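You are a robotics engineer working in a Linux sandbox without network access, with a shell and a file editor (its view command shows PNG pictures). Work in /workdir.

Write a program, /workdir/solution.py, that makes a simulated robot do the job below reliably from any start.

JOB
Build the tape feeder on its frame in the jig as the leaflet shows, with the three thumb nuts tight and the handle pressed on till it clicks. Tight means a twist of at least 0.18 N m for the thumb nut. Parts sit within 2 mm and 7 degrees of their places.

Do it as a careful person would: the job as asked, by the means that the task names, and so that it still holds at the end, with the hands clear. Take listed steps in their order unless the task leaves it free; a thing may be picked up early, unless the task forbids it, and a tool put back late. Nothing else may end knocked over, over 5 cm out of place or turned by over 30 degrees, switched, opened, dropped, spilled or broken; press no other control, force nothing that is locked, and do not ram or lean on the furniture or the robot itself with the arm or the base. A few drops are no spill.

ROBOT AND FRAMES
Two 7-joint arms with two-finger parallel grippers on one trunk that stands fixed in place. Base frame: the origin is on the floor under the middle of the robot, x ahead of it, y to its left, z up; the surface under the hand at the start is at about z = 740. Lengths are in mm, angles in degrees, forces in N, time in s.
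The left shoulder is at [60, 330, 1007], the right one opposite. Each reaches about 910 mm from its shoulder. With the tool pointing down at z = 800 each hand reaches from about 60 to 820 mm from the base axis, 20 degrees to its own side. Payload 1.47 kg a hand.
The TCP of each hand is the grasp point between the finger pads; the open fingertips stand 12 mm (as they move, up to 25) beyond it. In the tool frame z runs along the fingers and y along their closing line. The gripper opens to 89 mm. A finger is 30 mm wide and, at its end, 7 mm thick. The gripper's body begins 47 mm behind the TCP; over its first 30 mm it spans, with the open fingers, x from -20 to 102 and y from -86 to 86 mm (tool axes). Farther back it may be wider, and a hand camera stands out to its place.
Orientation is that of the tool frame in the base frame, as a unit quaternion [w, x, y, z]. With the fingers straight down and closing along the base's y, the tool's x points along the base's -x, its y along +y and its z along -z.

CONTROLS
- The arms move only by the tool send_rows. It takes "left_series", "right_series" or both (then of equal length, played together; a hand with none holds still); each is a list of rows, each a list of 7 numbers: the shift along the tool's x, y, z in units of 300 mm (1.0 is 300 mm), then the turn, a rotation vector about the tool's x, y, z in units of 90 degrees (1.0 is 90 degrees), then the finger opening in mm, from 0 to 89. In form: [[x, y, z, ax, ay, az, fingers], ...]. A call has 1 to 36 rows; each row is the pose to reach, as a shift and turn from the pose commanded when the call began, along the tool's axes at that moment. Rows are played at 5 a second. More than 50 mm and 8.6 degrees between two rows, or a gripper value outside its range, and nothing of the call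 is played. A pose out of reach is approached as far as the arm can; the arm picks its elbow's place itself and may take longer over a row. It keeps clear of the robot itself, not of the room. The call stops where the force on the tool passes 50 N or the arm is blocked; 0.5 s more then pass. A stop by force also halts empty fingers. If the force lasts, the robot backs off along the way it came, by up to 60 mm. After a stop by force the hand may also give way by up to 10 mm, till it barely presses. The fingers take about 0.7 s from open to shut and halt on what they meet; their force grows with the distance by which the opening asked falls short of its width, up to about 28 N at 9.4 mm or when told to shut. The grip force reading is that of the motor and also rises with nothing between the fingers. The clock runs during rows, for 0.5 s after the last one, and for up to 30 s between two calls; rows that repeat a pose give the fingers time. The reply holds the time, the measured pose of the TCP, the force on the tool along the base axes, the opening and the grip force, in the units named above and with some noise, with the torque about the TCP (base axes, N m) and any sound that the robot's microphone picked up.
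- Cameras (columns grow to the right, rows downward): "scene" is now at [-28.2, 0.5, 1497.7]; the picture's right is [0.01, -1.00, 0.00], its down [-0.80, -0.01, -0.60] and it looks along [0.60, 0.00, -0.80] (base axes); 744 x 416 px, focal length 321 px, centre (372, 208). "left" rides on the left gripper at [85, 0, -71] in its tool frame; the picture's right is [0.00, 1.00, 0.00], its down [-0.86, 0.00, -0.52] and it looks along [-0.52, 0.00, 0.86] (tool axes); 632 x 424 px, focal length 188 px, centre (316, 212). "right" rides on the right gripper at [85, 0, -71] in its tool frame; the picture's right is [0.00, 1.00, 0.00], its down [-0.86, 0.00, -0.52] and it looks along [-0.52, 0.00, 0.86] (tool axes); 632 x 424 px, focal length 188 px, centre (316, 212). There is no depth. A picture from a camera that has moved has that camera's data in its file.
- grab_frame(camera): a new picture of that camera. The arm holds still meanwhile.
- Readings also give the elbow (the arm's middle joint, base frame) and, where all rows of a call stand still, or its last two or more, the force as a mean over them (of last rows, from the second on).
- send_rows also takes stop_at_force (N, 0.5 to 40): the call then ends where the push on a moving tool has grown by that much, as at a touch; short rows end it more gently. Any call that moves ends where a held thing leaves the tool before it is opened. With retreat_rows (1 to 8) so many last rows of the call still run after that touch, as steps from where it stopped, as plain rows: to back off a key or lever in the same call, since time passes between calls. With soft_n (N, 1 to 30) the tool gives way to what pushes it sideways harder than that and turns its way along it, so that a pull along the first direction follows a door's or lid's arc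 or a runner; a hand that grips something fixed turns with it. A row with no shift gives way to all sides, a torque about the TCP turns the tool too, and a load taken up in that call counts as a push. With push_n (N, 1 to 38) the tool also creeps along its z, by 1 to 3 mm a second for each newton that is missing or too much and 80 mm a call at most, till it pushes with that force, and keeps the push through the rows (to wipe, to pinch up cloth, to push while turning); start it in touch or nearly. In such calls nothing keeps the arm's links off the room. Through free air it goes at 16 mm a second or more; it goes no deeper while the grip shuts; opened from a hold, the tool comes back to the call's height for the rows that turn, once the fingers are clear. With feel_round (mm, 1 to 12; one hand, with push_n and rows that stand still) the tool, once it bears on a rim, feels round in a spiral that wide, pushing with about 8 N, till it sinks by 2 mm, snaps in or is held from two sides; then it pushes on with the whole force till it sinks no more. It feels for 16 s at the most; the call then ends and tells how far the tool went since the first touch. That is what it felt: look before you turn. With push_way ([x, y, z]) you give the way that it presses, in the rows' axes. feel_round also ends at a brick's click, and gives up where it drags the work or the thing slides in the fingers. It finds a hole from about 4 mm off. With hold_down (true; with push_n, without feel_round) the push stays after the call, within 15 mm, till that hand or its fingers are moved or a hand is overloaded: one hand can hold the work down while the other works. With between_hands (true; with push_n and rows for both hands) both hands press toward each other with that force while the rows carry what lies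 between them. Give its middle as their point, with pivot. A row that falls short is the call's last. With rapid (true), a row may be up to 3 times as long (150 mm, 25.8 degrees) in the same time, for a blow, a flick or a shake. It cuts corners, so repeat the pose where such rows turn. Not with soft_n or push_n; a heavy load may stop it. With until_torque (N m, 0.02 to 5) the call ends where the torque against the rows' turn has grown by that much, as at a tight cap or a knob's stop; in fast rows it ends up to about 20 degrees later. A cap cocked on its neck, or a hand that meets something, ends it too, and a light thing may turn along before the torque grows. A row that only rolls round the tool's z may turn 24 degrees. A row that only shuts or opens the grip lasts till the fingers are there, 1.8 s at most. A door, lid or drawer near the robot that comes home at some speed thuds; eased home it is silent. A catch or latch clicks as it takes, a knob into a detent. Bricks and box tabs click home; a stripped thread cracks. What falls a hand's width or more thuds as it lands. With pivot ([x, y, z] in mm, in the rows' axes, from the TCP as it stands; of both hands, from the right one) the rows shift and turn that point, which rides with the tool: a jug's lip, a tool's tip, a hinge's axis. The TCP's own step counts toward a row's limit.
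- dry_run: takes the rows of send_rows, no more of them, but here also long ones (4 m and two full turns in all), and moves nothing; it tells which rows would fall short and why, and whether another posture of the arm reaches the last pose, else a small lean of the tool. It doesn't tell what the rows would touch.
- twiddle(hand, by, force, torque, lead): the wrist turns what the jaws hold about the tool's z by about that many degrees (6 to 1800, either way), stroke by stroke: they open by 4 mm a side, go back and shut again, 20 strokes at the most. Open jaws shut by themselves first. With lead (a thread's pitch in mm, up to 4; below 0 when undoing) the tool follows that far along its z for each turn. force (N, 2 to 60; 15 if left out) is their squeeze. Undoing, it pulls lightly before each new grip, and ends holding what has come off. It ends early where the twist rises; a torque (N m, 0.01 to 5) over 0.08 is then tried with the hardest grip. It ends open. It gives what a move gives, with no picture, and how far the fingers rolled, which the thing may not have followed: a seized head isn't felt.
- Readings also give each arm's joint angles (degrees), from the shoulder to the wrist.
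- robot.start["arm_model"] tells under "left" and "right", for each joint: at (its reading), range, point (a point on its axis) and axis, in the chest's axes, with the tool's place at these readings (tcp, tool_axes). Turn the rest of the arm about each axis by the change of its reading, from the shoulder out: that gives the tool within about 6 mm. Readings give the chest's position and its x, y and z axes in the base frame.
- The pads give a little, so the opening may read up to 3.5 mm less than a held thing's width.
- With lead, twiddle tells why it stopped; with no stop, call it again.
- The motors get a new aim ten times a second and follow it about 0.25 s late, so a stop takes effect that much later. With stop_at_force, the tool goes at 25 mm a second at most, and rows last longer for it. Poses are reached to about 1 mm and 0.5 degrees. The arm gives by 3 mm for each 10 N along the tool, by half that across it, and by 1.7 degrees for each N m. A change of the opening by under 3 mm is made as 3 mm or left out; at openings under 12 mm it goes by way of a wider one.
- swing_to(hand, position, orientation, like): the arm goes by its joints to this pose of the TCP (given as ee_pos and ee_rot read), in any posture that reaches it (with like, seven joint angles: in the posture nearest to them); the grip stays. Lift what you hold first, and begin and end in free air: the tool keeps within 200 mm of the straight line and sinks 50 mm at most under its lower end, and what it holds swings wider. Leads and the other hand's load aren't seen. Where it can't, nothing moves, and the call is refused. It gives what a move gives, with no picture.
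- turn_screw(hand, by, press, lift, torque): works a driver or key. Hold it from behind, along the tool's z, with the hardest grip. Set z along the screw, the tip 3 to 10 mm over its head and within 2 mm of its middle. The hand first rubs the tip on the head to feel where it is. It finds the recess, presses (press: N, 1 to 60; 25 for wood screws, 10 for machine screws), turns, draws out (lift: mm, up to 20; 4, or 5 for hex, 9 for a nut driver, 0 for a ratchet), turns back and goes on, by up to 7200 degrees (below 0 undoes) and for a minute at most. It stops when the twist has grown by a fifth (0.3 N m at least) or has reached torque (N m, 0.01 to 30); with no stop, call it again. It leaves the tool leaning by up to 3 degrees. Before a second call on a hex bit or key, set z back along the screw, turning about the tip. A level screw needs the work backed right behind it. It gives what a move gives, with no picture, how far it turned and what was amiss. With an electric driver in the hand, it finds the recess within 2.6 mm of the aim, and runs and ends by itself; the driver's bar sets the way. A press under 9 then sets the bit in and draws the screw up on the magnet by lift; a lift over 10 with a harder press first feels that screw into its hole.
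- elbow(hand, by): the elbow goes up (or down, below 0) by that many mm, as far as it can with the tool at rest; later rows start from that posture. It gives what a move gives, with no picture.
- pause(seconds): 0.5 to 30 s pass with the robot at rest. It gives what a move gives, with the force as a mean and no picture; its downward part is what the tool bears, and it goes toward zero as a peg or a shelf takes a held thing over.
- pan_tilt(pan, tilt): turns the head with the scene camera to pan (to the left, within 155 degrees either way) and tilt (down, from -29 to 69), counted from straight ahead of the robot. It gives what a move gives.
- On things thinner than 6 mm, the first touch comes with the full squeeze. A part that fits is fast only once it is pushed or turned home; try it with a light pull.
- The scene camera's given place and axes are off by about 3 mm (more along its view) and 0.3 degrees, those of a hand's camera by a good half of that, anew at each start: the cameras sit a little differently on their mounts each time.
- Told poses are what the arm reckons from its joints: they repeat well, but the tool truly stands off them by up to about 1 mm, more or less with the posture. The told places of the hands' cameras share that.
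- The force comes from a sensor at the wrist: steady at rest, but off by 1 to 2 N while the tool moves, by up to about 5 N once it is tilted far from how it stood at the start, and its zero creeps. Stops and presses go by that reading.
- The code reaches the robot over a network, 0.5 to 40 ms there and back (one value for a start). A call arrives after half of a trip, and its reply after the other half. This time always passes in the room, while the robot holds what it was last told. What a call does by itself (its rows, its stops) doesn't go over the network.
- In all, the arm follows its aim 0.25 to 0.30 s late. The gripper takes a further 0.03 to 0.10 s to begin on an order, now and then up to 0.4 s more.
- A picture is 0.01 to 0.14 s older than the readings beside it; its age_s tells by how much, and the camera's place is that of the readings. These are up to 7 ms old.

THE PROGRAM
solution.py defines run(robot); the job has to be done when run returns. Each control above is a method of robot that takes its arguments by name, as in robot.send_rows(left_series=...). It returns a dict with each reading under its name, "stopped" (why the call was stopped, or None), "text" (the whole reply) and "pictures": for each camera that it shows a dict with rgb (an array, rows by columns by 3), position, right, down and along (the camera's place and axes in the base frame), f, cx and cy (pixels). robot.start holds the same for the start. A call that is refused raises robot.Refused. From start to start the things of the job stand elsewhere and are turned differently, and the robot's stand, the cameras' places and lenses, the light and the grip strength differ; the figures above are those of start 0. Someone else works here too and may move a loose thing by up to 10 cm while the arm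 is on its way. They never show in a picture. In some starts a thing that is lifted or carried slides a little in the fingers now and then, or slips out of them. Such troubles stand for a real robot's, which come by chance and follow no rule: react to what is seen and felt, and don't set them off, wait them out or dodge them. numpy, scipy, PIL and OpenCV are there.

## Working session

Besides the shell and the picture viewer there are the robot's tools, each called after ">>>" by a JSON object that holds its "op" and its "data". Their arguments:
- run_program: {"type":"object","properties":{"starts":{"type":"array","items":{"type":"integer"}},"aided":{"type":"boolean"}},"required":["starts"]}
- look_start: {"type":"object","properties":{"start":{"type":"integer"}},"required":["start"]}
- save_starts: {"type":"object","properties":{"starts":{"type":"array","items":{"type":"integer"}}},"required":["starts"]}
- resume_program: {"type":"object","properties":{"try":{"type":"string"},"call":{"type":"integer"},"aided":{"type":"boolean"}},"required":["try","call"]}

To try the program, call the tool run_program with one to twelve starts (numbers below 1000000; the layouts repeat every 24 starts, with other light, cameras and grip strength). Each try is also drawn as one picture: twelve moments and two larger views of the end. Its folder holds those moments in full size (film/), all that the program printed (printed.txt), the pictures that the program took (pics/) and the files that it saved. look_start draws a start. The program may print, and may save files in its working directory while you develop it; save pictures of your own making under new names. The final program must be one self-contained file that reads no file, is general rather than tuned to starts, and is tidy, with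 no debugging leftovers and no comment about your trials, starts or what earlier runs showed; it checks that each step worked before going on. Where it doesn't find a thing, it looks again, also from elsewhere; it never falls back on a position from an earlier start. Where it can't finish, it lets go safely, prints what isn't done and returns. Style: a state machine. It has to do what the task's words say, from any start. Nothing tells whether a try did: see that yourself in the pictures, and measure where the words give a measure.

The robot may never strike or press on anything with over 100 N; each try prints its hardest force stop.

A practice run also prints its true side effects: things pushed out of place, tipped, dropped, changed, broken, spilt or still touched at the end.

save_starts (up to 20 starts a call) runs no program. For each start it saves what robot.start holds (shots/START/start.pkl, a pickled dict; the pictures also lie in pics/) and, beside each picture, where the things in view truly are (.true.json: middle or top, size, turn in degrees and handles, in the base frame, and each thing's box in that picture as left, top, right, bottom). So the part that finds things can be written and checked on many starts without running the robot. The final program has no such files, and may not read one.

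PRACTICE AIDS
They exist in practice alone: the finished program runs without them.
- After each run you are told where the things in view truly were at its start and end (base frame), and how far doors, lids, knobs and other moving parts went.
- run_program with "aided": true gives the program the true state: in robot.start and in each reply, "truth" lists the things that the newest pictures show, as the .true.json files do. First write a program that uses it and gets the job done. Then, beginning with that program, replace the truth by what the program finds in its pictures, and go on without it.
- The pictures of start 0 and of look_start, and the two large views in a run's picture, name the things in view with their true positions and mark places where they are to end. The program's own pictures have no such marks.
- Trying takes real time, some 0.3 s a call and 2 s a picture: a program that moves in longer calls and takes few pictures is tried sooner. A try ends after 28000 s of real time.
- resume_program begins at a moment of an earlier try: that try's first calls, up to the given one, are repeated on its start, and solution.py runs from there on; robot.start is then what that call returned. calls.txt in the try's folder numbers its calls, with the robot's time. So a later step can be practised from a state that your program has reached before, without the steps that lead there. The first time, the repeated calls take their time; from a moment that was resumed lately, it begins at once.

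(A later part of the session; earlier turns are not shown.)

```bash
cd /workdir && cat src/20_vision.py src/25_fallen.py
```

```text
# ---------------------------------------------------------------- pictures

ON_BENCH = (15, 15, 0.01, 0.01, 0.01, 15)       # how far a fit may stray: three shifts, three turns
FAR_REACHES = (3, 3, 2, 2, 1.5, 1.5)             # how many pixels off an edge is sought, round by round
HUES = {"red": (0, 14), "orange": (24, 13), "yellow": (49, 13), "blue": (214, 20), "purple": (268, 25)}


def ramp(values, none, full):
    return np.clip((values - none) / (full - none), 0, 1)


def sample(image, pixels, blend=cv2.INTER_LINEAR):
    """The image's values at an array of rows of pixel places."""
    return cv2.remap(image, pixels.astype(np.float32), None, blend)


class Grid:
    """The bench top as an array of cells, with x along its first index."""
    PITCH = 3.0
    cells = np.stack(np.meshgrid(np.arange(220, 1040, PITCH), np.arange(-660, 661, PITCH), indexing="ij"), 2)

    @staticmethod
    @cache
    def points(z):
        return np.dstack([Grid.cells, np.full(Grid.cells.shape[:2], z)])

    @staticmethod
    def outside(body, margin):
        points = apply(inverse(body.pose), Grid.points(BENCH_Z + 5))
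        near = body.shape.encloses(points, margin)
        near[near] = body.shape.distance(points[near]) <= margin
        return ~near


class View:
    """A picture with its camera's pose, and the hand that is in the way."""

    def __init__(self, picture, mount=np.eye(4), hand=None, screens=()):
        self.told = np.eye(4)
        self.told[:3] = np.array([picture[key] for key in ("right", "down", "along", "position")]).T
        self.told[:3, :3] = Rotation.from_matrix(self.told[:3, :3]).as_matrix()
        self.pose, self.hand, self.screens = self.told @ mount, hand, screens
        self.focal, self.centre = picture["f"], np.array([picture["cx"], picture["cy"]]) - 0.5
        self.rgb = picture["rgb"].astype(np.float32)
        self.paints = {}

    @property
    def eye(self):
        return self.pose[:3, 3]

    def project(self, points):
        local = (points - self.eye) @ self.pose[:3, :3]
        return self.centre + self.focal * local[..., :2] / np.maximum(local[..., 2:], 1.0)

    def shows(self, points, screens=()):
        pixels = self.project(points)
        shown = ((pixels > 4) & (pixels < np.array(self.rgb.shape[1::-1]) - 5)).all(1)
        for screen in (self.hand, *screens):
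            if screen and shown.any():
                shown[shown] = ~screen.hides(points[shown], self.eye)
        return shown

    def bench_mask(self, bench):
        """For each pixel, 1 if it looks at the bench, past the hand and the screens."""
        rows, columns = self.rgb.shape[:2]
        pixels = np.stack(np.meshgrid(np.arange(2, columns, 4), np.arange(2, rows, 4)), 2)
        rays = np.dstack([pixels - self.centre, np.full(pixels.shape[:2], self.focal)]) @ self.pose[:3, :3].T
        points = self.eye + rays * (BENCH_Z - self.eye[2]) / np.minimum(rays[..., 2:], -1)
        mask = sample(bench.astype(np.float32), ((points[..., :2] - Grid.cells[0, 0]) / Grid.PITCH)[..., ::-1])
        mask *= self.shows(points.reshape(-1, 3), self.screens).reshape(mask.shape)
        return cv2.resize(cv2.erode(mask, np.ones((3, 3))), (columns, rows))

    def shows_well(self, point, radius):
        """Whether all round a point on the bench shows from close by and not too aslant."""
        offset = point - self.eye
        around = point + (radius + 12) * np.array([[1, 0, 0], [-1, 0, 0], [0, 1, 0], [0, -1, 0], [0, 0, 0]])
        return np.linalg.norm(offset[:2]) < -offset[2] and self.shows(around, self.screens).all()

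    def outline(self, body, screens=()):
        """The visible points on a body's edges, their pixels, and the edges' normals in the picture."""
        points, ways = body.shape.edges(apply(inverse(body.pose), self.eye))
        points, ways = apply(body.pose, points), ways @ body.pose[:3, :3].T
        pixels = self.project(points)
        along = self.project(points + 0.1 * ways) - pixels
        length = np.linalg.norm(along, axis=1)
        keep = self.shows(points, screens) & (length > 0.02)
        return points[keep], pixels[keep], along[keep, ::-1] * [-1, 1] / length[keep, None]

    def edge_offsets(self, pixels, normals, reach):
        """Looks for an edge along each normal; tells how far off and how strong it is."""
        steps = np.arange(-reach - 1, reach + 1.01, 0.25)
        lines = pixels[:, None] + steps[:, None] * normals[:, None]
        aside = 0.7 * normals[:, None, ::-1] * [-1, 1]
        profile = sum(sample(self.rgb, lines + k * aside, cv2.INTER_CUBIC) for k in range(-2, 3)) / 5
        slope = np.linalg.norm(profile[:, 4:] - profile[:, :-4], axis=2)
        before, here, after, steps = slope[:, :-2], slope[:, 1:-1], slope[:, 2:], steps[3:-3]
        merit = ((here >= before) & (here >= after)) * np.sqrt(here) * np.exp(-0.5 * (steps / (0.8 * reach)) ** 2)
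        best = np.arange(len(pixels)), merit.argmax(1)
        bend = np.minimum(before[best] - 2 * here[best] + after[best], -1e-6)
        offsets = steps[best[1]] + 0.25 * np.clip(0.5 * (before[best] - after[best]) / bend, -1, 1)
        return offsets, here[best] * (merit[best] > 0)

    def hits(self, body, screens=()):
        """For each visible point on a body's edges, how surely the picture has an edge there."""
        _, pixels, normals = self.outline(body, screens)
        if len(pixels) < 8:
            return np.zeros(0)
        offsets, strength = self.edge_offsets(pixels, normals, 1.5)
        return ramp(strength, 6, 14) * ramp(abs(offsets), 1.3, 0.7)

    @cached_property
    def grain(self):
        """For each pixel, how clear an edge it lies on, by twice the angle of the edge's normal."""
        soft = cv2.GaussianBlur(self.rgb, (0, 0), 0.7)
        across, down = (cv2.Sobel(soft, -1, *order) / 8 for order in ((1, 0), (0, 1)))
        tensor = np.stack([(across ** 2 - down ** 2).sum(2), 2 * (across * down).sum(2)], 2)
        return cv2.GaussianBlur(tensor / (np.linalg.norm(tensor, axis=2, keepdims=True) + 40), (0, 0), 0.7)

    @cached_property
    def trust(self):
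        """How well each cell of the bench shows: best from close by and straight above."""
        points = Grid.points(BENCH_Z + 10)
        pixels, height = self.project(points), self.eye[2] - BENCH_Z
        last_row = self.project(self.hand.wire)[:, 1].min()
        slant = np.linalg.norm(Grid.cells - self.eye[:2], axis=2) / height
        shown = ((pixels > 3) & (pixels < [self.rgb.shape[1] - 4, last_row])).all(2) & (slant < 1.5)
        for screen in self.screens:
            shown[shown] = ~screen.hides(points[shown], self.eye)
        inside = cv2.distanceTransform(shown.astype(np.uint8), cv2.DIST_L2, 3) * Grid.PITCH
        return (ramp(inside, 0, 45) ** 3 / (height * (1 + slant ** 2)) ** 2).astype(np.float32)

    def onto_bench(self, image, z):
        return sample(image, self.project(Grid.points(z)))

    def paint(self, name):
        """For each pixel, how well it has that colour."""
        if name not in self.paints:
            hue, saturation, value = cv2.split(cv2.cvtColor(self.rgb, cv2.COLOR_RGB2HSV))
            green = ramp((self.rgb[..., 1] - self.rgb[..., 0]) / (value + 20), 0.06, 0.14)
            green *= ramp(abs(hue - 150), 50, 40)
            level = value / np.median(value[green > 0.5]) if (green > 0.5).any() else value / 120
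            grey = (1 - green) * ramp(saturation * value / (value + 30), 0.3, 0.2)
            self.paints.update(green=green, grey=grey, white=grey * ramp(level, 1.0, 1.3),
                               dark=grey * ramp(level, 1.0, 0.7))
            usual = np.median(saturation[green > 0.5]) if (green > 0.5).any() else 0.45
            self.paints["deep green"] = green * ramp(saturation - usual, 0.1, 0.22)
            for colour, (middle, breadth) in HUES.items():
                self.paints[colour] = ramp(abs(wrap(hue - middle)), breadth + 3, breadth - 3) \
                    * ramp(saturation, 0.2, 0.35) * ramp(level, 0.35, 0.6)
        return self.paints[name]


def refine(body, views, spread=ON_BENCH, axes=None, screens=(), reaches=(3, 2, 1.5, 1.5)):
    """Moves a body till its edges lie on those in the pictures; tells the share of them that do.

    `spread` is how far it is likely to be off, along and about `axes` (its own, if none are given).
    """
    start, axes = body.pose, body.pose if axes is None else axes
    back, firmness = inverse(axes), 1 / np.square(spread)
    shift = np.zeros(6)
    for reach in reaches:
        matrix, pull = np.diag(firmness), -firmness * shift
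        for view in views:
            points, pixels, normals = view.outline(body, screens)
            if len(points) < 8:
                continue
            offsets, strength = view.edge_offsets(pixels, normals, reach)
            slopes = np.stack([((view.project(points + 0.1 * axis) - pixels) * normals).sum(1) * 10
                               for axis in axes[:3, :3].T], 1)
            rows = np.c_[slopes, np.radians(np.cross(apply(back, points), slopes))]
            weights = 3 * ramp(strength, 6, 30) / (1 + (offsets / (0.3 * reach)) ** 2)
            matrix, pull = matrix + rows.T @ (rows * weights[:, None]), pull + rows.T @ (weights * offsets)
        shift = shift + np.linalg.solve(matrix, pull)
        body.pose = axes @ twist(shift) @ back @ start
    hits = np.concatenate([[], *(view.hits(body, screens) for view in views)])
    return hits.sum() / max(len(hits), 25)


def match(kind, view, spot, radius, yaws=None, z=BENCH_Z, spread=ON_BENCH):
    """The thing of that kind which fits the picture best with its patch near `spot`."""
    if yaws is None:
        yaws = np.arange(0, kind.period or 1, np.clip(180 / kind.shape.radius, 3, 10))
    pitch = 1.2 * np.linalg.norm(view.eye - [*spot, z]) / view.focal
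    span = np.arange(-radius, radius + pitch, pitch)
    shifts = np.array([[a, b, 0] for a in span for b in span if math.hypot(a, b) <= radius])
    trials = []
    for yaw in yaws:
        pose = pose_of(*spot, z, yaw) @ pose_of(-kind.patch[0], -kind.patch[1], 0)
        points, _, normals = view.outline(Body(kind.shape, pose))
        if len(points) >= 8:
            stride = 1 + len(points) // 160
            points, (across, down) = points[::stride], normals[::stride].T
            grain = sample(view.grain, view.project(points + shifts[:, None]))
            merit = np.maximum(grain[..., 0] * (across ** 2 - down ** 2) + grain[..., 1] * 2 * across * down, 0)
            merit = merit.sum(1) / max(len(points), 25)
            trials.append((merit.max(), yaw, pose_of(*shifts[merit.argmax()]) @ pose))
    things, tried = [], []
    for _, yaw, pose in sorted(trials, key=lambda trial: -trial[0]):
        if len(tried) < 3 and all(abs(wrap(yaw - other, kind.period)) > 25 for other in tried):
            tried.append(yaw)
            things.append(Thing(kind, pose))
            things[-1].score = refine(things[-1], [view], spread)
    return max(things, key=lambda thing: thing.score, default=None)


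def detect(kind, views, area):
    """The things within `area` that look like that kind, the likeliest first."""
    z, breadth = BENCH_Z + kind.patch[2], round(kind.patch[3] / Grid.PITCH) | 1
    trust = np.array([view.trust for view in views])
    paint = sum(view.trust * view.onto_bench(view.paint(kind.paint), z) for view in views)
    paint *= area / (trust.sum(0) + 1e-9)
    heat = cv2.GaussianBlur(paint, (0, 0), breadth / 3) - 0.5 * cv2.blur(paint, (3 * breadth,) * 2)
    things = []
    for _ in range(6 if kind.clear else 16):
        cell = np.unravel_index(heat.argmax(), heat.shape)
        if heat[cell] < 0.2:
            break
        spot, view = Grid.cells[cell], views[trust[:, cell[0], cell[1]].argmax()]
        heat[np.linalg.norm(Grid.cells - spot, axis=2) < 0.7 * kind.patch[3] + 6] = 0
        thing = match(kind, view, spot, 5 + 0.1 * kind.shape.radius + 0.1 * kind.patch[3])
        if thing and thing.score > kind.least:
            things.append(thing)
    return sorted(things, key=lambda thing: -thing.score)


def read_bench(view):
    """From the scene camera: the middle and yaw of the jig, the leaflet on its stand, and the bench's cells."""
    green = (view.onto_bench(view.paint("green"), BENCH_Z + 4) > 0.4).astype(np.uint8)
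    _, labels, sizes, _ = cv2.connectedComponentsWithStats(cv2.medianBlur(green, 3))
    bare = (labels == np.argmax(np.r_[0, sizes[1:, cv2.CC_STAT_AREA]])).astype(np.uint8)
    large = cv2.morphologyEx(cv2.medianBlur(1 - bare, 7), cv2.MORPH_OPEN, np.ones((21, 21)))
    count, labels = cv2.connectedComponents(large)
    jigs, leaflet = [], None
    for label in range(1, count):
        cells = Grid.cells[labels == label]
        middle, sides, yaw = cv2.minAreaRect(cells.astype(np.float32))
        misfit = np.linalg.norm(np.sort(sides)[::-1] - (JIG.box[1] - JIG.box[0])[:2])
        if abs(middle[1]) < 400 and (labels[-1] == label).sum() * Grid.PITCH > 250:
            leaflet = fit_leaflet(cells)
        elif misfit < 90:
            jigs.append((misfit, pose_of(*middle, PLATE_Z, yaw + 90 * (sides[0] < sides[1]))))
    top = cv2.fillConvexPoly(np.zeros_like(bare), cv2.convexHull(cv2.findNonZero(bare)), 1)
    return min(jigs, key=lambda jig: jig[0], default=(0, None))[1], leaflet, cv2.erode(top, np.ones((7, 7))) > 0


def fit_leaflet(cells):
    """A wall that leans back from the near edge of the cells which the leaflet hides."""
    columns = np.unique(cells[:, 1])
    front = np.array([cells[cells[:, 1] == y, 0].min() for y in columns])
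    on_edge = abs(columns - np.median(columns)) < 120
    for _ in range(3):
        slope, offset = np.polyfit(columns[on_edge], front[on_edge], 1)
        on_edge = abs(front - slope * columns - offset) < 20
    ends = columns[on_edge][[0, -1]]
    pose = pose_of(slope * ends.mean() + offset - 4, ends.mean(), BENCH_Z, -math.degrees(math.atan(slope)), 26)
    return Body(Shape(block(150, 0, 300, np.ptp(ends) + 20, 0, 310, "")), pose)


def sight_frame(view, guesses):
    """The frame near one of those poses, as a camera shows it whose own place is in doubt."""
    things = (match(FRAME, view, apply(guess, FRAME.patch[:3])[:2], 12, yaw_of(guess) + np.linspace(-1.2, 1.2, 5),
                    PLATE_Z + off, (2, 2, 2, 0.25, 0.25, 0.5)) for guess in guesses for off in range(-9, 10, 2))
    return max(filter(None, things), key=lambda thing: thing.score, default=None)


def calibrate(sightings):
    """From (view, frame's pose in it) pairs: the camera's true place on its mount, the frame's pose, the misfit."""
    first = sightings[0][1]
    frame = pose_of(*first[:2, 3], PLATE_Z, yaw_of(first))

    def misfit(values):
        mount, pose = twist(values[:6]), frame @ pose_of(*values[6:])
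        errors = [values[:6] / (2, 2, 3, 0.3, 0.3, 0.3), [(pose[2, 3] - PLATE_Z) / 0.1]]
        for view, seen in sightings:
            middle = apply(inverse(seen), view.hand.pose[:3, 3])[0]
            marks = [[middle + a, b, 0] for a in (-60, 60) for b in (-45, 45)]
            errors += list(apply(view.told @ mount @ inverse(view.pose) @ seen, marks) - apply(pose, marks))
        return np.concatenate(errors)

    fit = least_squares(misfit, np.zeros(10), loss="soft_l1")
    return twist(fit.x[:6]), frame @ pose_of(*fit.x[6:]), abs(fit.fun[7:]).max()


# ---------------------------------------------------------------- finding a part that has fallen

QUARTER_TURNS = Rotation.create_group("O")
HALF_TURNS = Rotation.create_group("D2")[1:]


def pick_varied(middles, merits, count):
    """The indices of so many of the best, with those marked down that crowd in one place."""
    places = middles[:, :2] // 60 @ [1, 1000]
    order = np.lexsort((-merits, places))
    crowd = 1 + np.arange(len(order)) - np.searchsorted(places[order], places[order])
    return order[np.argsort(0.04 * np.log(crowd) - merits[order])[:count]]


def batches(indices, size=2000):
    return (indices[start:start + size] for start in range(0, len(indices), size))


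class Clues:
    """What a view shows of a part's colours, and of edges that no known body accounts for."""

    def __init__(self, view, kind, known, bench):
        self.view, self.kind = view, kind
        unknown = view.bench_mask(bench)
        bare = unknown.copy()
        for body in known:
            for pixel in np.rint(view.outline(body)[1]).astype(int):
                cv2.circle(unknown, pixel.tolist(), 3, 0, -1)
            if isinstance(body, Thing) and body.kind.paints & kind.paints and body.shape.radius < 60 \
                    and view.shows(body.pose[None, :3, 3]).all():
                cv2.fillConvexPoly(bare, cv2.convexHull(view.project(body.wire).astype(np.int32)), 0)
        edges = view.grain * unknown[..., None]
        paint = np.max([view.paint(name) for name in kind.paints], 0)
        self.edges = 0.6 * edges + cv2.GaussianBlur(edges, (0, 0), 3)
        self.paint = cv2.GaussianBlur(paint, (0, 0), 1.5)
        self.hint = cv2.GaussianBlur(np.linalg.norm(edges, axis=2) * bare, (0, 0), 10) * cv2.blur(paint * bare, (9, 9))

    def covers(self, points):
        near = np.linalg.norm(points - self.view.eye, axis=1) < 2.2 * (self.view.eye[2] - BENCH_Z)
        return near & self.view.shows(points, self.view.screens)

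    def merits(self, middles, turns):
        """How well the part fits with its middle at each of those places, turned in each of those ways."""
        view, shape = self.view, self.kind.shape.all_round
        sights, aspects = shape.aspects
        aspect = aspects[(turns.inv().apply(view.eye - middles) @ sights.T).argmax(1)]
        axes = turns.as_matrix().transpose(0, 2, 1)
        pixels, ahead, inner = (view.project((points - shape.middle) @ axes + middles[:, None])
                                for points in (aspect[:, :, 0], aspect.sum(2), self.kind.painted))
        across, down = np.moveaxis(ahead - pixels, 2, 0)
        grain = sample(self.edges, pixels)
        agreement = grain[..., 0] * (down ** 2 - across ** 2) - grain[..., 1] * 2 * across * down
        edges = (np.maximum(agreement, 0) / (across ** 2 + down ** 2 + 0.1)).mean(1)
        return edges + 0.5 * sample(self.paint, inner).mean(1)


class Hunt:
    """A search in several views for a part that may lie in any way, on the bench or on what stands there."""

    def __init__(self, kind, views, known, bench):
        self.kind, self.shape, self.known = kind, kind.shape.all_round, known
        self.clues = [Clues(view, kind, known, bench) for view in views]
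        self.random = np.random.default_rng(0)

    def covered(self, points):
        return np.hstack([[clue.covers(batch) for clue in self.clues] for batch in batches(points)])

    def rate(self, middles, turns, covered):
        merits = np.zeros(len(middles))
        for clue, covers in zip(self.clues, covered):
            for batch in batches(np.flatnonzero(covers)):
                merits[batch] += clue.merits(middles[batch], turns[batch])
        return merits / (covered.sum(0) + 0.5)

    def scatter(self, cells, count=30000):
        """Draws middles and turns at random: mostly where the clues point, and often as the part would come to rest."""
        random = self.random
        places = np.dstack([random.choice(cells, (400, 200)), BENCH_Z + 62 * random.random((400, 200)) ** 1.5])
        hints = np.array([sample(clue.hint, clue.view.project(places)).ravel() for clue in self.clues])
        places = places.reshape(-1, 3)
        covered = self.covered(places)
        odds = np.exp(3 * (covered * np.log(hints + 1e-3)).sum(0) / np.maximum(covered.sum(0), 1))
        odds = odds * covered.sum(0).clip(0, 3) + 1e-15
        middles = random.choice(places, count, p=odds / odds.sum())
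        ups = self.shape.settle(random.normal(0, 1, (count, 3)) + [0, 0, 9 * self.kind.clear])
        x, y, z = (ups + random.normal(0, 1, (count, 3)) * random.choice((0.03, 0.2, 0.8), (count, 1))).T
        turns = Rotation.from_euler("ZYZ", np.c_[random.uniform(0, math.tau, count), -np.arctan2(np.hypot(x, y), z),
                                                 -np.arctan2(y, x)])
        return middles + turns.apply(self.shape.middle - self.kind.painted.mean(0)), turns

    def climb(self, middles, turns, stages):
        """Improves the best poses by random steps; each stage tells how many, how often and how far."""
        covered = self.covered(middles)
        merits = self.rate(middles, turns, covered)
        for count, rounds, stride in stages:
            best = pick_varied(middles, merits, count)
            middles, turns, merits, covered = middles[best], turns[best], merits[best], covered[:, best]
            for _ in range(rounds):
                shifts, swings = self.random.normal(0, stride, (2, len(best), 3)) * self.random.random((2, len(best), 1))
                moved, turned = middles + shifts, Rotation.from_rotvec(1.5 * swings / self.shape.radius) * turns
                trial = self.rate(moved, turned, covered)
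                better = trial > merits
                middles[better], merits[better] = moved[better], trial[better]
                turns = Rotation.from_quat(np.where(better[:, None], turned.as_quat(), turns.as_quat()))
        poses = []
        for index in pick_varied(middles, merits, len(merits)):
            pose = twist([*middles[index], *turns[index].as_rotvec(degrees=True)]) @ pose_of(*-self.shape.middle)
            if len(poses) < 12 and not any(self.kind.alike(pose, other, 5, 20) for other in poses):
                poses.append(pose)
        return poses

    def turned(self, poses, turns):
        """Those poses, each turned about the part's middle in each of those ways."""
        middle = pose_of(*self.shape.middle)
        return np.array([pose @ middle @ twist([0, 0, 0, *turn]) @ inverse(middle)
                         for pose in poses for turn in turns.as_rotvec(degrees=True)])

    def split(self, poses):
        return poses[:, :3] @ np.r_[self.shape.middle, 1], Rotation.from_matrix(poses[:, :3, :3])

    def judge(self, pose):
        """Fits the part to the views from that pose; its score tells of edges, colour and footing."""
        thing = Thing(self.kind, pose, fallen=True)
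        covered = self.covered(apply(pose, [self.shape.middle]))
        views = [clue.view for clue, covers in zip(self.clues, covered) if covers[0]]
        screens = [body for body in self.known if not body.clear]
        refine(thing, views, (5, 5, 5, 12, 12, 12), screens=screens, reaches=FAR_REACHES)
        hits = np.concatenate([[], *(view.hits(thing, screens) for view in views)])
        evidence = (hits - 0.4).sum() / (self.shape.usual_count * (len(views) + 0.5))
        merit = self.rate(*self.split(thing.pose[None]), covered)[0]
        footing = min(thing.lowest - BENCH_Z, *(thing.gap(body) for body in self.known))
        thing.score = 2 * evidence + merit + 0.02 * thing.pose[2, 2] - 0.1 * max(0, abs(footing) - 2)
        thing.parts = evidence, merit, footing, hits.mean() if len(hits) else 0
        return thing

    def run(self, cells, guesses=()):
        """The things that the part may be, over those cells, the likeliest first."""
        poses = self.climb(*self.scatter(cells), ((4000, 10, 4.0), (1000, 20, 2.0), (300, 30, 1.0)))
        poses += self.climb(*self.split(self.turned(poses, QUARTER_TURNS)), ((200, 25, 2.0), (60, 30, 1.0)))
        things = sorted(map(self.judge, (*guesses, *poses)), key=lambda thing: -thing.score)
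        things += map(self.judge, self.turned([thing.pose for thing in things[:2]], HALF_TURNS))
        return sorted(things, key=lambda thing: -thing.score)
```

```bash
cd /workdir && cat src/30_arm.py src/40_plan.py
```

```text
# ---------------------------------------------------------------- arms

TOOL_IN_HAND = np.diag([-1.0, 1.0, -1.0, 1.0])
SHOULDER = np.array([60.0, 330.0, 1007.0])
ARM_SPAN = 642.0                # from the shoulder to the wrist's centre, at the most
WRIST_OFFSET, HAND_LENGTH = 76.0, 247.0
STRAIGHT_ELBOW = 23.0           # the fourth joint's angle when the arm is straight
FULL_OPEN = 89.0


class Setback(Exception):
    """Something went other than planned; the state machine takes stock and tries again."""


def raised(stance, by):
    return stance + [0, 0, by, 0, 0, 0]


def backed(stance, by):
    """The stance moved up as far as that goes along the pads."""
    return stance + [*pose_of(0, 0, 0, stance[3], 0, stance[5])[:3, 2] * by, 0, 0, 0]


def distinct(*stances):
    """The stances after the first, but for those that repeat the one before."""
    return [stance for before, stance in itertools.pairwise(stances) if abs(stance - before).max() > 0.01]


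class Arm:
    def __init__(self, robot, side):
        self.robot, self.side = robot, side
        self.sign = 1 if side == "left" else -1
        self.shoulder = SHOULDER * [1, self.sign, 1]
        self.home = np.array([340.0, 560.0 * self.sign, 950.0, 180.0, 0.0, 0.0])
        self.hub = np.array([470.0, 330.0 * self.sign, 920.0, 180.0, 0.0, 0.0])   # the upper arm is upright there
        self.mount = None           # where the camera truly is, from its told place
        self.frame = None           # where the frame is, as this arm reckons
        self.heard = ""
        self.lately = None          # where the hand was just before its last call ended
        self.read(robot.start)
        self.opening = min(self.width, FULL_OPEN)
        self.resync()

    def read(self, reply):
        w, x, y, z = reply[self.side + "_ee_rot"]
        tool = np.eye(4)
        tool[:3, :3] = Rotation.from_quat([x, y, z, w]).as_matrix()
        tool[:3, 3] = reply[self.side + "_ee_pos"]
        self.pose = tool @ TOOL_IN_HAND
        self.force = np.array(reply[self.side + "_force"], float)
        self.torque = np.array(reply[self.side + "_wrist_torque"], float)
        self.width = reply[self.side + "_gripper_width"]
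        self.joints = reply[self.side + "_joint angles"]
        self.stop = reply.get("stopped") or ""
        self.heard += str(reply.get("heard", ""))

    def resync(self):
        """Takes the measured pose for the commanded one."""
        self.aim = self.pose.copy()
        position = self.pose[:3, 3]
        rough = self.bearing(position) + 180 + self.sign * self.joints[6]
        self.stance = np.array([*position, rough + wrap(yaw_of(self.pose) - rough), *tilt_and_roll(self.pose)])

    def bearing(self, point):
        return math.degrees(math.atan2(point[1] - self.shoulder[1], point[0] - self.shoulder[0]))

    def stance_of(self, pose):
        """The stance of a pose, with the yaw that lies within the wrist's range."""
        middle = self.bearing(pose[:3, 3]) + 180
        return np.array([*pose[:3, 3], middle + wrap(yaw_of(pose) - middle), *tilt_and_roll(pose)])

    def wrist_turn(self, stance):
        return abs(stance[3] - self.bearing(stance) - 180)

    def slack(self, stance):
        """How much farther the arm could stretch from a stance."""
        pose = pose_of(*stance)
        line = apply(pose, [0, 0, HAND_LENGTH]) - self.shoulder
        along = line @ pose[:3, 2]
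        return ARM_SPAN - math.hypot(math.sqrt(line @ line - along ** 2) - WRIST_OFFSET, along)

    def within_reach(self, stance, slack=0):
        inward = np.r_[self.shoulder[:2] - stance[:2], 0, 0, 0, 0]
        nearer = (stance + share * inward for share in np.arange(0, 0.5, 0.01))
        return next((near for near in nearer if self.slack(near) > slack), stance)

    def rows(self, stances):
        origin = inverse(self.aim @ TOOL_IN_HAND)
        rows = []
        for stance in stances:
            step = origin @ pose_of(*stance) @ TOOL_IN_HAND
            turn = Rotation.from_matrix(step[:3, :3]).as_rotvec(degrees=True)
            rows.append([*(step[:3, 3] / 300).tolist(), *(turn / 90).tolist(), float(self.opening)])
        return {self.side + "_series": rows}

    def play(self, stances, **options):
        """Plays one row for each stance; tells whether the call was stopped."""
        self.read(self.robot.send_rows(**self.rows(stances), **options))
        last = np.argmin([np.linalg.norm(stance[:3] - self.pose[:3, 3]) for stance in stances])
        self.lately = np.array(stances[max(0, last - 2 * bool(self.stop))][:2])
        self.stance = np.array(stances[-1], float)
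        self.aim = pose_of(*self.stance)
        fell_short = np.linalg.norm(self.pose[:3, 3] - self.stance[:3]) > 4 and np.linalg.norm(self.force) < 6
        if self.stop or fell_short:
            self.resync()
        return bool(self.stop)

    def move(self, *goals, step=40.0, mend=lambda stance: stance):
        """Goes through free air by way of the given stances; `mend` may alter those between them."""
        path, at = [], self.stance
        for goal in goals:
            change = goal - at
            count = math.ceil(max(np.linalg.norm(change[:3]) / step, abs(change[3:]).sum() / 8.3))
            path += [self.within_reach(mend(at + change * i / count)) for i in range(1, count)] + [goal] * 2
            at = goal
        while path:
            count = sum(1 for _ in itertools.takewhile(lambda s: abs(s[3] - self.stance[3]) < 170, path[:36]))
            piece, path = path[:count], path[count:]
            if self.play(piece) or np.linalg.norm(self.pose[:3, 3] - piece[-1][:3]) > 6:
                raise Setback(f"the {self.side} arm did not get through: {self.stop}")
            # Rows count from the commanded pose, which the scattered readings tell best on average.
            self.aim = self.aim @ twist(0.35 * twist_of(inverse(self.aim) @ self.pose))

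    def touch(self, goal, force, step):
        """Goes straight toward a stance till it touches; tells whether it did."""
        count = min(36, max(1, math.ceil(np.linalg.norm((goal - self.stance)[:3]) / step)))
        return self.play(np.linspace(self.stance, goal, count + 1)[1:], stop_at_force=force)

    def lower(self, by, force, step):
        return self.touch(raised(self.stance, -by), force, step)

    def lift_elbow(self):
        """Brings the elbow up again where it has drifted aside, which would run a joint to its end."""
        if abs(self.joints[2]) > 20 and abs(self.joints[5]) > 12:
            self.read(self.robot.elbow(hand=self.side, by=300))

    def swing(self, stance, like):
        """Goes by the joints to a stance, in the posture nearest to those angles, if there is a way."""
        tool = pose_of(*stance) @ TOOL_IN_HAND
        x, y, z, w = Rotation.from_matrix(tool[:3, :3]).as_quat().tolist()
        with suppress(self.robot.Refused):
            self.read(self.robot.swing_to(hand=self.side, position=tool[:3, 3].tolist(), orientation=[w, x, y, z],
                                          like=like))
            self.resync()

    def unlock_elbow(self):
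        """Swings the arm back from a stretch at which its elbow has gone past straight."""
        if self.joints[3] < STRAIGHT_ELBOW + 4:
            like = [*self.joints[:3], STRAIGHT_ELBOW + 30, *self.joints[4:]]
            self.swing(self.within_reach(raised(self.stance, 55), 25), like)

    @property
    def wound(self):
        """Whether the shoulder's first and third joints have turned far against each other."""
        return abs(self.joints[2]) > 80

    def unwind(self):
        """Turns those joints back; with the upper arm upright, the hand hardly moves meanwhile."""
        first, _, third, *rest = self.joints
        self.swing(self.stance, [wrap(first + third), 0, 0, *rest])

    def feel_round(self, radius, force):
        """Slides what is held round in a spiral, pressing down, till it sinks."""
        down = -(self.aim @ TOOL_IN_HAND)[2, :3]
        self.play([self.stance] * 3, push_n=force, push_way=down.tolist(), feel_round=radius)
        self.resync()

    def fingers(self, opening):
        self.opening = min(opening, FULL_OPEN)
        self.play([self.stance] * 3)

    def grip(self, width, tolerance=3.0):
        """Shuts the fingers; tells whether they hold something of that width."""
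        self.opening = 0
        for _ in range(3):
            before = self.width
            if self.play([self.stance]):
                return False
            if self.width < width + 1.5 or abs(self.width - before) < 0.3:
                break
        return self.width > 3 and abs(self.width - width) < tolerance

    def look(self, screens=()):
        picture = self.robot.grab_frame(camera=self.side)["pictures"][self.side]
        hand = Body(hand_shape(round(self.width), whole=False), self.pose)
        return View(picture, np.eye(4) if self.mount is None else self.mount, hand, screens)


# ---------------------------------------------------------------- planning a transfer

TILTS = (0, 20, 33, 45)
SPARE_AT_PICK = 9.0             # how much wider than a part the fingers come down


@dataclass
class Transfer:
    """One arm takes a part at one stance and leaves it at another."""
    cost: float
    arm: Arm
    grip: Grip
    spare: float
    pick: np.ndarray
    drop: np.ndarray
    start: np.ndarray           # the part's poses once it is gripped, and when it is left
    goal: np.ndarray


def holds(kind, tilts):
    """The ways to hold a part, the best first: (cost, grip, the hand's pose in the part's axes)."""
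    ways = []
    for grip, tilt, flip in itertools.product(kind.grips, tilts, (0, 180) if kind.period else (0,)):
        anchor = 8.5 + tilt / 10 if tilt else 0.0       # leaning pads hold with their lower corner
        depth = grip.depth + (15 - anchor) * math.sin(math.radians(tilt))
        for slide in (0,) if tilt else grip.slides:
            pose = pose_of(grip.x, 0, depth, grip.yaw) @ pose_of(slide, 0, 0, flip, tilt)
            ways.append((grip.cost + tilt / 6 + abs(slide) / 10, grip,
                         pose @ pose_of(-anchor, 0, finger_reach(grip.width))))
    return sorted(ways, key=lambda way: way[0])


def clearance(body, obstacles, within=25.0):
    return min((body.gap(other, within) for other in obstacles
                if apart(other.pose, body.pose) < other.reach + body.reach + within), default=within)


def best_stance(arm, kind, pose, hold, hand, obstacles, room, liking):
    """The best (cost, stance) for a hold on a part at `pose`, among the part's turns that are all one."""
    options = []
    for turn in np.arange(0, 360, kind.period or 15):
        stance = arm.stance_of(pose @ pose_of(0, 0, 0, turn) @ hold)
        slack, wrist = min(arm.slack(stance), arm.slack(raised(stance, 70))), arm.wrist_turn(stance)
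        if slack > 0 and wrist < (70 if stance[4] > 1 else 160):
            options.append((max(0, 15 - slack) / 10 + (wrist / 120) ** 2 + liking(stance), stance))
    best = math.inf, None
    for cost, stance in sorted(options, key=lambda option: option[0]):
        if cost >= best[0]:
            break
        gap = clearance(Body(hand, pose_of(*stance)), obstacles)
        cost += max(0, room + 4 - gap) ** 2 / 6
        if gap > room and cost < best[0]:
            best = cost, stance
    return best


def plan_transfer(arms, thing, goal, obstacles, tilts=TILTS, liking=lambda stance: 0, skew=0):
    """The best way to bring a thing to `goal` in one hold, or None; shutting may turn it by `skew`."""
    best, kind = None, thing.kind
    start, spare = thing.pose @ pose_of(0, 0, 0, skew), SPARE_AT_PICK + 0.8 * abs(skew)
    for (cost, grip, hold), arm in itertools.product(holds(kind, tilts), arms):
        if best and cost >= best.cost:
            break
        to_drop, drop = best_stance(arm, kind, goal, hold, hand_shape(grip.width, grip.spare), obstacles,
                                    0.3, liking)
        if drop is None:
            continue
        to_pick, pick = best_stance(arm, kind, start, hold, hand_shape(grip.width, spare), obstacles,
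                                    2.0, lambda stance: abs(stance[3] - drop[3]) / 180)
        cost += to_drop + to_pick
        if pick is not None and (best is None or cost < best.cost):
            best = Transfer(cost, arm, grip, spare, pick, drop, start, goal)
    return best


def spots(near):
    """Places in the middle of the bench, the nearest to those poses first."""
    grid = np.array(list(itertools.product(range(360, 760, 30), range(-420, 421, 30))))
    return sorted(grid, key=lambda spot: sum(np.sum((spot - pose[:2, 3]) ** 2) for pose in near))


def free_places(thing, obstacles, near):
    """Poses on the bench where a thing stands well clear of all else."""
    for spot in spots(near):
        for turn in (0, 45, -45, 90, -90) if thing.kind.period else (0,):
            body = Body(thing.shape, pose_of(*spot, BENCH_Z, yaw_of(thing.pose) + turn))
            if clearance(body, obstacles, 30) >= 30:
                yield body.pose


def plan_relay(arms, thing, goal, obstacles):
    """A transfer to a free place on the bench from where an upright hand brings the thing to `goal`."""
    places = (place for place in free_places(thing, obstacles, (thing.pose, goal))
              if plan_transfer(arms, Thing(thing.kind, place), goal, obstacles, (0,)))
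    tries = itertools.tee(itertools.islice(places, 80), 5)
    for skew, places in zip((0, 12, -12, 24, -24), tries):
        for place in places:
            transfer = plan_transfer(arms, thing, place, obstacles, (*TILTS, 57), skew=skew)
            if transfer:
                return transfer
    return None


# ---------------------------------------------------------------- planning to right a fallen part

RELEASES = np.array([pose_of(0, 0, 0, 0, tilt, roll) for tilt in range(-30, 77, 5) for roll in range(-60, 61, 10)
                     if lean_of(pose_of(0, 0, 0, 0, tilt, roll)) < 76])
RELEASE_UPS = RELEASES[:, 2, :3]
WOBBLE_AXES = np.r_[np.zeros((1, 3)), np.eye(3), -np.eye(3)]
SPARE_AT_RELEASE = 7.0


@cache
def hand_depths(width):
    """How far the hand extends under its TCP in each of the releases."""
    return -(hand_shape(width, SPARE_AT_RELEASE).wire @ RELEASE_UPS.T).min(0)


def pinches(thing, random, count=4000):
    """Draws ways to take a part between two opposite faces that are not too flat: (cost, width, the hand's pose)."""
    prisms = [prism for prism in thing.shape.prisms if prism.high > prism.low]
    for _ in range(count):
        prism = prisms[random.integers(len(prisms))]
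        centre, height = prism.outline.mean(0), prism.high - prism.low
        first, second = np.roll(prism.outline - centre, random.integers(len(prism.outline)), 0)[:2]
        half, breadth = np.r_[(first + second) / 2, 0], np.linalg.norm(second - first)
        axes = np.array([half, [*(second - first) / 2, 0], [0, 0, height / 2]])
        if random.random() < 0.25:
            axes = np.array([axes[2], 0.8 * axes[0], 0.8 * np.cross(half, [0, 0, 1]) if len(prism.outline) > 4
                             else axes[1]])
        shares = random.uniform(-0.8, 0.8, 2)
        point = np.r_[centre, prism.low + height / 2] + shares @ axes[1:]
        width, *sizes = 2 * np.linalg.norm(axes, axis=1)
        x, y, slope = thing.pose[:3, :3] @ axes[0] * random.choice((-2, 2)) / width
        if not 4 < width < 72 or abs(slope) > 0.65:
            continue
        tilt, across, along = random.uniform((-30, -13, 2), (57, 13, 16))
        roll = np.clip(math.degrees(math.asin(slope)), -25, 25)
        pose = pose_of(*apply(thing.pose, point), math.degrees(math.atan2(-x, y)), tilt, roll)
        margin = min(along, 15 - abs(across), max(sizes * (1 - abs(shares)) / 2), 7)
        cost = 8 / margin + 6 / max(sizes) + 5 * abs(slope) + abs(tilt) / 15 \
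            + np.linalg.norm(point - thing.shape.middle) / 15
        yield cost, round(width), pose @ pose_of(across, 0, finger_reach(width) - along)


def best_release(thing, width, held, wobbles):
    """How to lean a hand so that the part ends upright even if it wobbles: (cost, the hand's pose over the bench)."""
    ups = RELEASE_UPS @ held[:3, :3]
    uprightness = np.r_[ups[None], thing.shape.settle(ups @ wobbles)][..., 2]
    leans = np.degrees(np.arccos(np.clip(abs(uprightness) if thing.kind.reversible else uprightness, -1, 1)))
    depths = -(apply(held, thing.shape.wire) @ RELEASE_UPS.T).min(0)
    falls = np.maximum(hand_depths(width) + 1 - depths, 0)
    costs = (8 * (leans[1:] > 15) + leans[1:] / 12).mean(0) + leans[0] / 18 + falls / 3 \
        + 2 * (1 - RELEASE_UPS[:, 2]) + 2 * abs(RELEASE_UPS[:, 1])
    best = costs.argmin()
    return costs[best], pose_of(0, 0, BENCH_Z + depths[best] + falls[best]) @ RELEASES[best]


def plan_rescue(arms, thing, goal, obstacles, random):
    """A transfer that takes a part as it lies and stands it as upright as it can on a free place, or None."""
    ways, best = [], None
    wobbles = Rotation.from_rotvec(random.uniform(12, 26) * WOBBLE_AXES, degrees=True).as_matrix()
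    for cost, width, pose in pinches(thing, random):
        hand = Body(hand_shape(width), pose)
        if hand.lowest > BENCH_Z + 1.5 and hand.gap(thing, 2) > -1.5:
            to_release, release = best_release(thing, width, inverse(pose) @ thing.pose, wobbles)
            ways.append((cost + to_release + random.random(), width, pose, release))
    for (cost, width, pose, release), arm in itertools.product(sorted(ways, key=lambda way: way[0]), arms):
        if best and cost >= best.cost:
            break
        pick = arm.stance_of(pose)
        if min(arm.slack(pick), arm.slack(raised(pick, 70))) <= 0 \
                or arm.wrist_turn(pick) > (100 if lean_of(pose) > 21 else 160):
            continue
        for spare in (10.0, 5.0):
            gap = clearance(Body(hand_shape(width, spare), pose), obstacles, 4)
            total = cost + (4 - gap) ** 2 / 4 + 10 / spare - 1 + (arm.wrist_turn(pick) / 120) ** 2
            descent = (Body(hand_shape(width + spare), pose_of(*backed(pick, by))) for by in (0, 7, 14))
            if gap > -2.5 and (best is None or total < best.cost) and all(hand.gap(thing, 2) > 1 for hand in descent):
                best = Transfer(total, arm, Grip(width, 0, spare=SPARE_AT_RELEASE), spare, pick,
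                                arm.stance_of(release), thing.pose, goal)
    return best and with_free_place(best, thing, obstacles)


def with_free_place(transfer, thing, obstacles):
    """Moves a rescue's end to a free place; a hand that leans far does so across the arm's plane."""
    arm, (height, _, *leans) = transfer.arm, transfer.drop[2:]
    held, hand = inverse(pose_of(*transfer.pick)) @ thing.pose, hand_shape(transfer.grip.width, SPARE_AT_RELEASE)
    x, y, z = pose_of(0, 0, 0, 0, *leans)[:3, 2]
    turns = [wrap(side - math.degrees(math.atan2(y, x))) for side in (-90, 90)] if z < 0.9 else range(-105, 106, 15)
    for spot in spots((thing.pose, transfer.goal)):
        yaws = [arm.bearing(spot) + 180 + turn for turn in turns if abs(turn) < 110]
        for yaw in sorted(yaws, key=lambda yaw: abs(yaw - transfer.pick[3])):
            drop = np.array([*spot, height, yaw, *leans])
            pose = pose_of(*drop)
            if 40 < arm.slack(drop) < 270 and clearance(Body(thing.shape, pose @ held), obstacles, 35) >= 35 \
                    and clearance(Body(hand, pose), obstacles) > 15:
                return replace(transfer, drop=drop, goal=pose @ held)
    return None
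```

```bash
cd /workdir && sed -n 1,300p src/50_job.py
```

```text
# ---------------------------------------------------------------- the state machine

TRAVEL_Z = BENCH_Z + 90         # of an empty hand's TCP
CARRY_HEIGHTS = (60, 38)        # of a carried part over the bench: near the jig, and away from it
SURVEYS = (((365, 420, 920, 180, 0), (545, 420, 920, 180, 0), (710, 400, 890, 180, 25),
            (710, 140, 890, 180, 25), (545, 140, 920, 180, 0), (365, 140, 920, 180, 0)),
           ((330, 520, 900, 180, 0), (470, 520, 900, 180, 0), (620, 500, 890, 180, 20),
            (740, 280, 900, 180, 35), (620, 280, 890, 180, 10), (620, 30, 890, 180, 15),
            (470, 30, 900, 180, 0), (470, 280, 900, 180, 0), (330, 280, 900, 180, 0), (330, 30, 900, 180, 0)))
SEEK_RADIUS = 110
INSERTIONS = {NUT: (3, 0.8, 7), HANDLE: (5, 1.5, 10)}   # force, mm a row, and how high it may stay
PLAIN_INSERTION = (5, 1.5, 2.5)
NUT_LEAD, THREAD_TURNS, STROKE_SPARE = 0.8, 10, 8.0
SEATING_TORQUE, TIGHTENING_TORQUE, PROVING_TORQUE = 0.12, 0.3, 0.22
PRESS_FORCES = (22, 32, 40)
ATTEMPTS_PER_STEP = 30
SETBACKS_PER_PLACE = 3          # after so many, a part is first taken to another place


class State(Enum):
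    ORIENT = auto()
    SURVEY = auto()
    PLAN = auto()
    INSPECT = auto()
    GRASP = auto()
    CARRY = auto()
    SET_DOWN = auto()
    ALIGN = auto()
    INSERT = auto()
    SCREW = auto()
    PRESS = auto()
    CHECK = auto()
    RECOVER = auto()
    SEEK = auto()
    LEAVE = auto()
    END = auto()


ATTEMPT_STATES = (State.SURVEY, State.INSPECT, State.RECOVER, State.SEEK)


class Job:
    def __init__(self, robot):
        self.robot = robot
        self.arms = [Arm(robot, side) for side in ("left", "right")]
        self.todo = list(LEAFLET)
        self.frame = self.leaflet = self.bench = None
        self.loose, self.fitted = [], []
        self.part = self.transfer = None
        self.held = self.gripped = None         # the part's pose in the hand's axes: now, and at first
        self.held_width = 0.0
        self.spot = None                        # where to seek the part, once the fingers have been at it
        self.fastened = False
        self.attempts = self.setbacks = self.surveys = 0
        self.random = np.random.default_rng(0)

    def run(self):
        state = State.ORIENT
        while state is not State.END:
            self.attempts += state in ATTEMPT_STATES
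            if self.attempts > ATTEMPTS_PER_STEP:
                state = State.LEAVE
            try:
                state = getattr(self, state.name.lower())()
            except (Setback, self.robot.Refused) as trouble:
                print(f"{state.name}: {trouble}")
                state = State.END if state is State.LEAVE else State.RECOVER
        print("not done: " + ", ".join(step.kind.name for step in self.todo) if self.todo else "done")

    # ---- what is known

    @property
    def step(self):
        return self.todo[0]

    @property
    def arm(self):
        return self.transfer.arm

    @property
    def seat(self):
        return self.frame.pose @ self.step.seat

    @property
    def screens(self):
        return (self.leaflet,) if self.leaflet else ()

    @property
    def porch(self):
        """The x up to which a hand may turn and go sideways, clear of the leaflet."""
        return self.leaflet.pose[0, 3] - 175 if self.leaflet else math.inf

    def obstacles(self, but=None):
        things = [thing for thing in self.fitted + self.loose if thing is not but]
        return [self.frame, Body(JIG, self.frame.pose), *self.screens, *things]

    def missing(self, kind):
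        """How many parts of that kind are still to be fitted and not known to lie anywhere."""
        return sum(step.kind is kind for step in self.todo) - sum(thing.kind is kind for thing in self.loose)

    def over_seat(self, pose):
        return pose[2, 3] - self.seat[2, 3]

    def on_pins(self, pose):
        """Whether the part, at that pose, is on the pins of its seat, however far down."""
        seat = pose_of(0, 0, self.over_seat(pose)) @ self.seat
        turn = 15 if self.step.kind in (NUT, HANDLE) else 6
        return self.over_seat(pose) < self.step.entry + 1 and self.step.kind.alike(seat, pose, 4, turn)

    def bare_bench(self):
        area = self.bench.copy()
        for body in self.obstacles():
            area &= Grid.outside(body, 2)
        return area

    def search(self, views):
        """Looks in the views for the missing parts, as they stand on the bench."""
        area = self.bare_bench()
        kinds = dict.fromkeys(step.kind for step in self.todo if self.missing(step.kind) > 0)
        things = [thing for kind in kinds for thing in detect(kind, views, area)]
        for thing in sorted(things, key=lambda thing: -thing.score):
            if self.missing(thing.kind) > 0 and clearance(thing, self.loose) > -4:
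                self.loose.append(thing)

    def update(self, view):
        """Checks the loose parts that a view shows well, and looks for those that have left their places."""
        for thing in list(self.loose):
            spot = apply(thing.pose, thing.kind.patch[:3])
            if thing is self.part or view.shows_well(spot, 0.5 * thing.kind.patch[3]):
                self.loose.remove(thing)
                again = match(thing.kind, view, spot[:2], 7)
                if again and again.score > thing.kind.least:
                    self.loose.append(again)
        self.search([view])

    # ---- moving about

    def make_room(self, arm):
        for other in self.arms:
            if other is not arm and np.linalg.norm(other.stance - other.home) > 20:
                self.go(other, other.home)

    def travel(self, arm, goal):
        self.make_room(arm)
        if arm.wound:
            self.go(arm, arm.hub)
            arm.unwind()
        self.go(arm, goal)

    def route(self, arm, start, end):
        """The corners of a way across; near the leaflet it leads only straight toward it or away from it."""
        far = np.linalg.norm(end - start) > 30
        porches = [np.r_[self.porch, stance[1:]] for stance in (start, end) if far and stance[0] > self.porch]
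        return [arm.within_reach(stance) for stance in (start, *porches, end)]

    def go(self, arm, goal):
        """Takes an empty hand up, across and down."""
        start, end = (raised(stance, max(0, TRAVEL_Z - stance[2])) for stance in (arm.stance, goal))
        arm.move(*distinct(arm.stance, *self.route(arm, start, end), goal))
        arm.lift_elbow()

    def approach(self, start, end):
        """The stance from which to go to `end`, so that little of the way leads over the jig."""
        def risk(one, two):
            points = apply(inverse(self.frame.pose), np.linspace(one, two, 30)[:, :3]) * [1, 1, 0]
            return np.linalg.norm((two - one)[:2]) * (1 + 4 * JIG.encloses(points, 20).mean())

        corners = [end + [length * math.cos(way), length * math.sin(way), 0, 0, 0, 0]
                   for way in np.radians(range(0, 360, 30)) for length in (0, 60, 90, 120, 150)]
        return min((corner for corner in corners if corner[0] < self.porch and self.arm.slack(corner) > 0),
                   key=lambda corner: risk(start, corner) + risk(corner, end), default=end)

    def bring(self, stance):
        """Carries the part to over that stance: low over the bench, and higher near the jig."""
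        arm, jig = self.arm, Body(JIG, self.frame.pose)

        def lifted(stance):
            part = Body(self.part.shape, pose_of(*stance) @ self.held)
            sunk = raised(stance, BENCH_Z - part.lowest)
            gap = jig.gap(Body(self.part.shape, pose_of(*sunk) @ self.held), 70)
            return raised(sunk, np.interp(gap, (25, 70), CARRY_HEIGHTS))

        end = lifted(np.r_[stance[:4], self.transfer.pick[4:]])
        start = np.maximum(lifted(arm.stance), arm.stance)
        corners = [*self.route(arm, start, self.approach(start, end)), end]
        way = distinct(arm.stance, start, *map(lifted, corners[1:]))
        arm.move(*way, step=30, mend=lambda stance: lifted(stance) if any(stance[:2] != start[:2]) else stance)

    def let_go(self, spare=None):
        arm = self.arm
        arm.fingers(self.held_width + (spare or self.transfer.grip.spare))
        self.held = None
        arm.move(backed(arm.stance, 24), step=8)

    def check_hold(self):
        if self.arm.width < self.held_width - 3 or "left the tool" in self.arm.stop:
            self.held = None
            raise Setback(f"the {self.part.kind.name} has slipped out")

    # ---- finding the frame and the parts

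    def orient(self):
        for arm in self.arms:
            arm.opening = FULL_OPEN
            arm.lift_elbow()
            self.go(arm, arm.home)
        for pan, tilt in ((0, 50), (10, 58), (-10, 44)):
            self.robot.pan_tilt(pan=pan, tilt=tilt)
            picture = self.robot.grab_frame(camera="scene")["pictures"]["scene"]
            jig, self.leaflet, self.bench = read_bench(View(picture))
            if jig is not None:
                for arm in self.arms:
                    self.find_frame(arm, jig)
                self.setbacks = 0
                return State.SURVEY
        raise Setback("the jig is not to be seen")

    def find_frame(self, arm, jig):
        """Looks at the frame from three sides, which also tells how the camera sits on its mount."""
        arm.mount, arm.frame, sightings, guesses = None, None, [], []
        spot = jig[:3, 3] + [0, 80 * arm.sign, 85] + min(self.setbacks, 2) * self.random.uniform(0, 12, 3)
        for yaw in (180, 180 - 90 * arm.sign, 180 + 90 * arm.sign):
            self.travel(arm, arm.within_reach(arm.stance_of(pose_of(*spot, yaw))))
            view = arm.look()
            rough = (match(FRAME, view, jig[:2, 3], 30, yaw_of(jig) + flip + np.arange(-6, 7), PLATE_Z)
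                     for flip in (0, 180))
            seen = sight_frame(view, guesses or [thing.pose for thing in rough if thing])
            if not seen or seen.score < FRAME.least:
                raise Setback("the frame is not to be seen in the jig")
            guesses = [seen.pose]
            sightings.append((view, seen.pose))
        mount, frame, misfit = calibrate(sightings)
        if misfit > 2:
            raise Setback("the looks at the frame do not agree")
        arm.mount, arm.frame, self.frame = mount, frame, Thing(FRAME, frame)

    def survey(self):
        """Looks over the whole bench with the hands' cameras, from other places each time."""
        kind, views = self.step.kind, []
        for arm in sorted(self.arms, key=lambda arm: -np.linalg.norm(arm.stance - arm.home)):
            arm.opening = FULL_OPEN
            for stance in SURVEYS[self.surveys % 2]:
                self.travel(arm, np.r_[stance, 0.0] * [1, arm.sign, 1, 1, 1, 1])
                views.append(arm.look(self.screens))
        self.surveys += 1
        before, self.loose = [thing.pose for thing in self.loose if thing is not self.part], []
        self.search(views)
        astray = [thing for thing in self.loose if thing.kind is kind and self.part
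                  and all(apart(thing.pose, pose) > 15 for pose in before)]
        if self.missing(kind) and not astray:
            thing = Hunt(kind, views, self.obstacles(), self.bench).run(Grid.cells[self.bench])[0]
            astray = [thing] if thing.score > 0.7 * kind.least_fallen else []
        if astray:
            self.part, self.spot = astray[0], astray[0].pose[:2, 3]
            return State.SEEK
        return State.PLAN

    def seek(self):
        """Looks from three sides for the part, however it lies, round the spot where it was last."""
        kind, views = self.step.kind, []
        x, y = min(self.spot[0], self.porch), self.spot[1]
        arm = max(self.arms, key=lambda arm: arm.sign * y + 0.4 * np.linalg.norm(arm.stance[:2] - arm.home[:2]))
        arm.opening = FULL_OPEN
        yaws = [arm.bearing((x, y)) + 180 + turn for turn in (-90, 0, 90)]
        for yaw in yaws if arm.stance[3] < yaws[1] else reversed(yaws):
            self.travel(arm, arm.within_reach(np.array([x, y, TRAVEL_Z, yaw, 0, 0])))
            views.append(arm.look(self.screens))
        self.loose = [thing for thing in self.loose if thing is not self.part]
        near = self.bench & (np.linalg.norm(Grid.cells - self.spot, axis=2) < SEEK_RADIUS + kind.shape.radius)
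        guesses = [pose_of(0, 0, height) @ self.seat for height in (0, 5)]
        guesses += [thing.pose for thing in detect(kind, views, near & self.bare_bench())]
        thing = Hunt(kind, views, self.obstacles(), self.bench).run(Grid.cells[near], guesses)[0]
        return self.take_up(thing) if thing.score > kind.least_fallen else State.SURVEY

    def take_up(self, thing):
        """Goes on with a part that has been found again: on its seat, upright on the bench, or fallen."""
        kind = thing.kind
        if kind.reversible and lean_of(thing.pose) > 90:
            thing.pose = thing.pose @ pose_of(0, 0, kind.shape.box[1][2], 0, 180)
        pose = thing.pose
        if self.on_pins(pose):
            if self.over_seat(pose) < 2.5 and (self.fastened or kind not in (NUT, HANDLE)):
                return self.accept()
            thing = Thing(kind, pose_of(0, 0, self.over_seat(pose)) @ self.seat)
        elif lean_of(pose) < 8 and pose[2, 3] < BENCH_Z + 3:
            self.loose.append(Thing(kind, pose_of(*pose[:2, 3], BENCH_Z, yaw_of(pose))))
            self.choose(self.loose[-1:])
            return State.INSPECT
        self.loose.append(thing)
        self.choose([thing])
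        return State.GRASP

    # ---- bringing a part

    def plan(self):
        if not self.todo:
            return State.LEAVE
        parts = [thing for thing in self.loose if thing.kind is self.step.kind]
```

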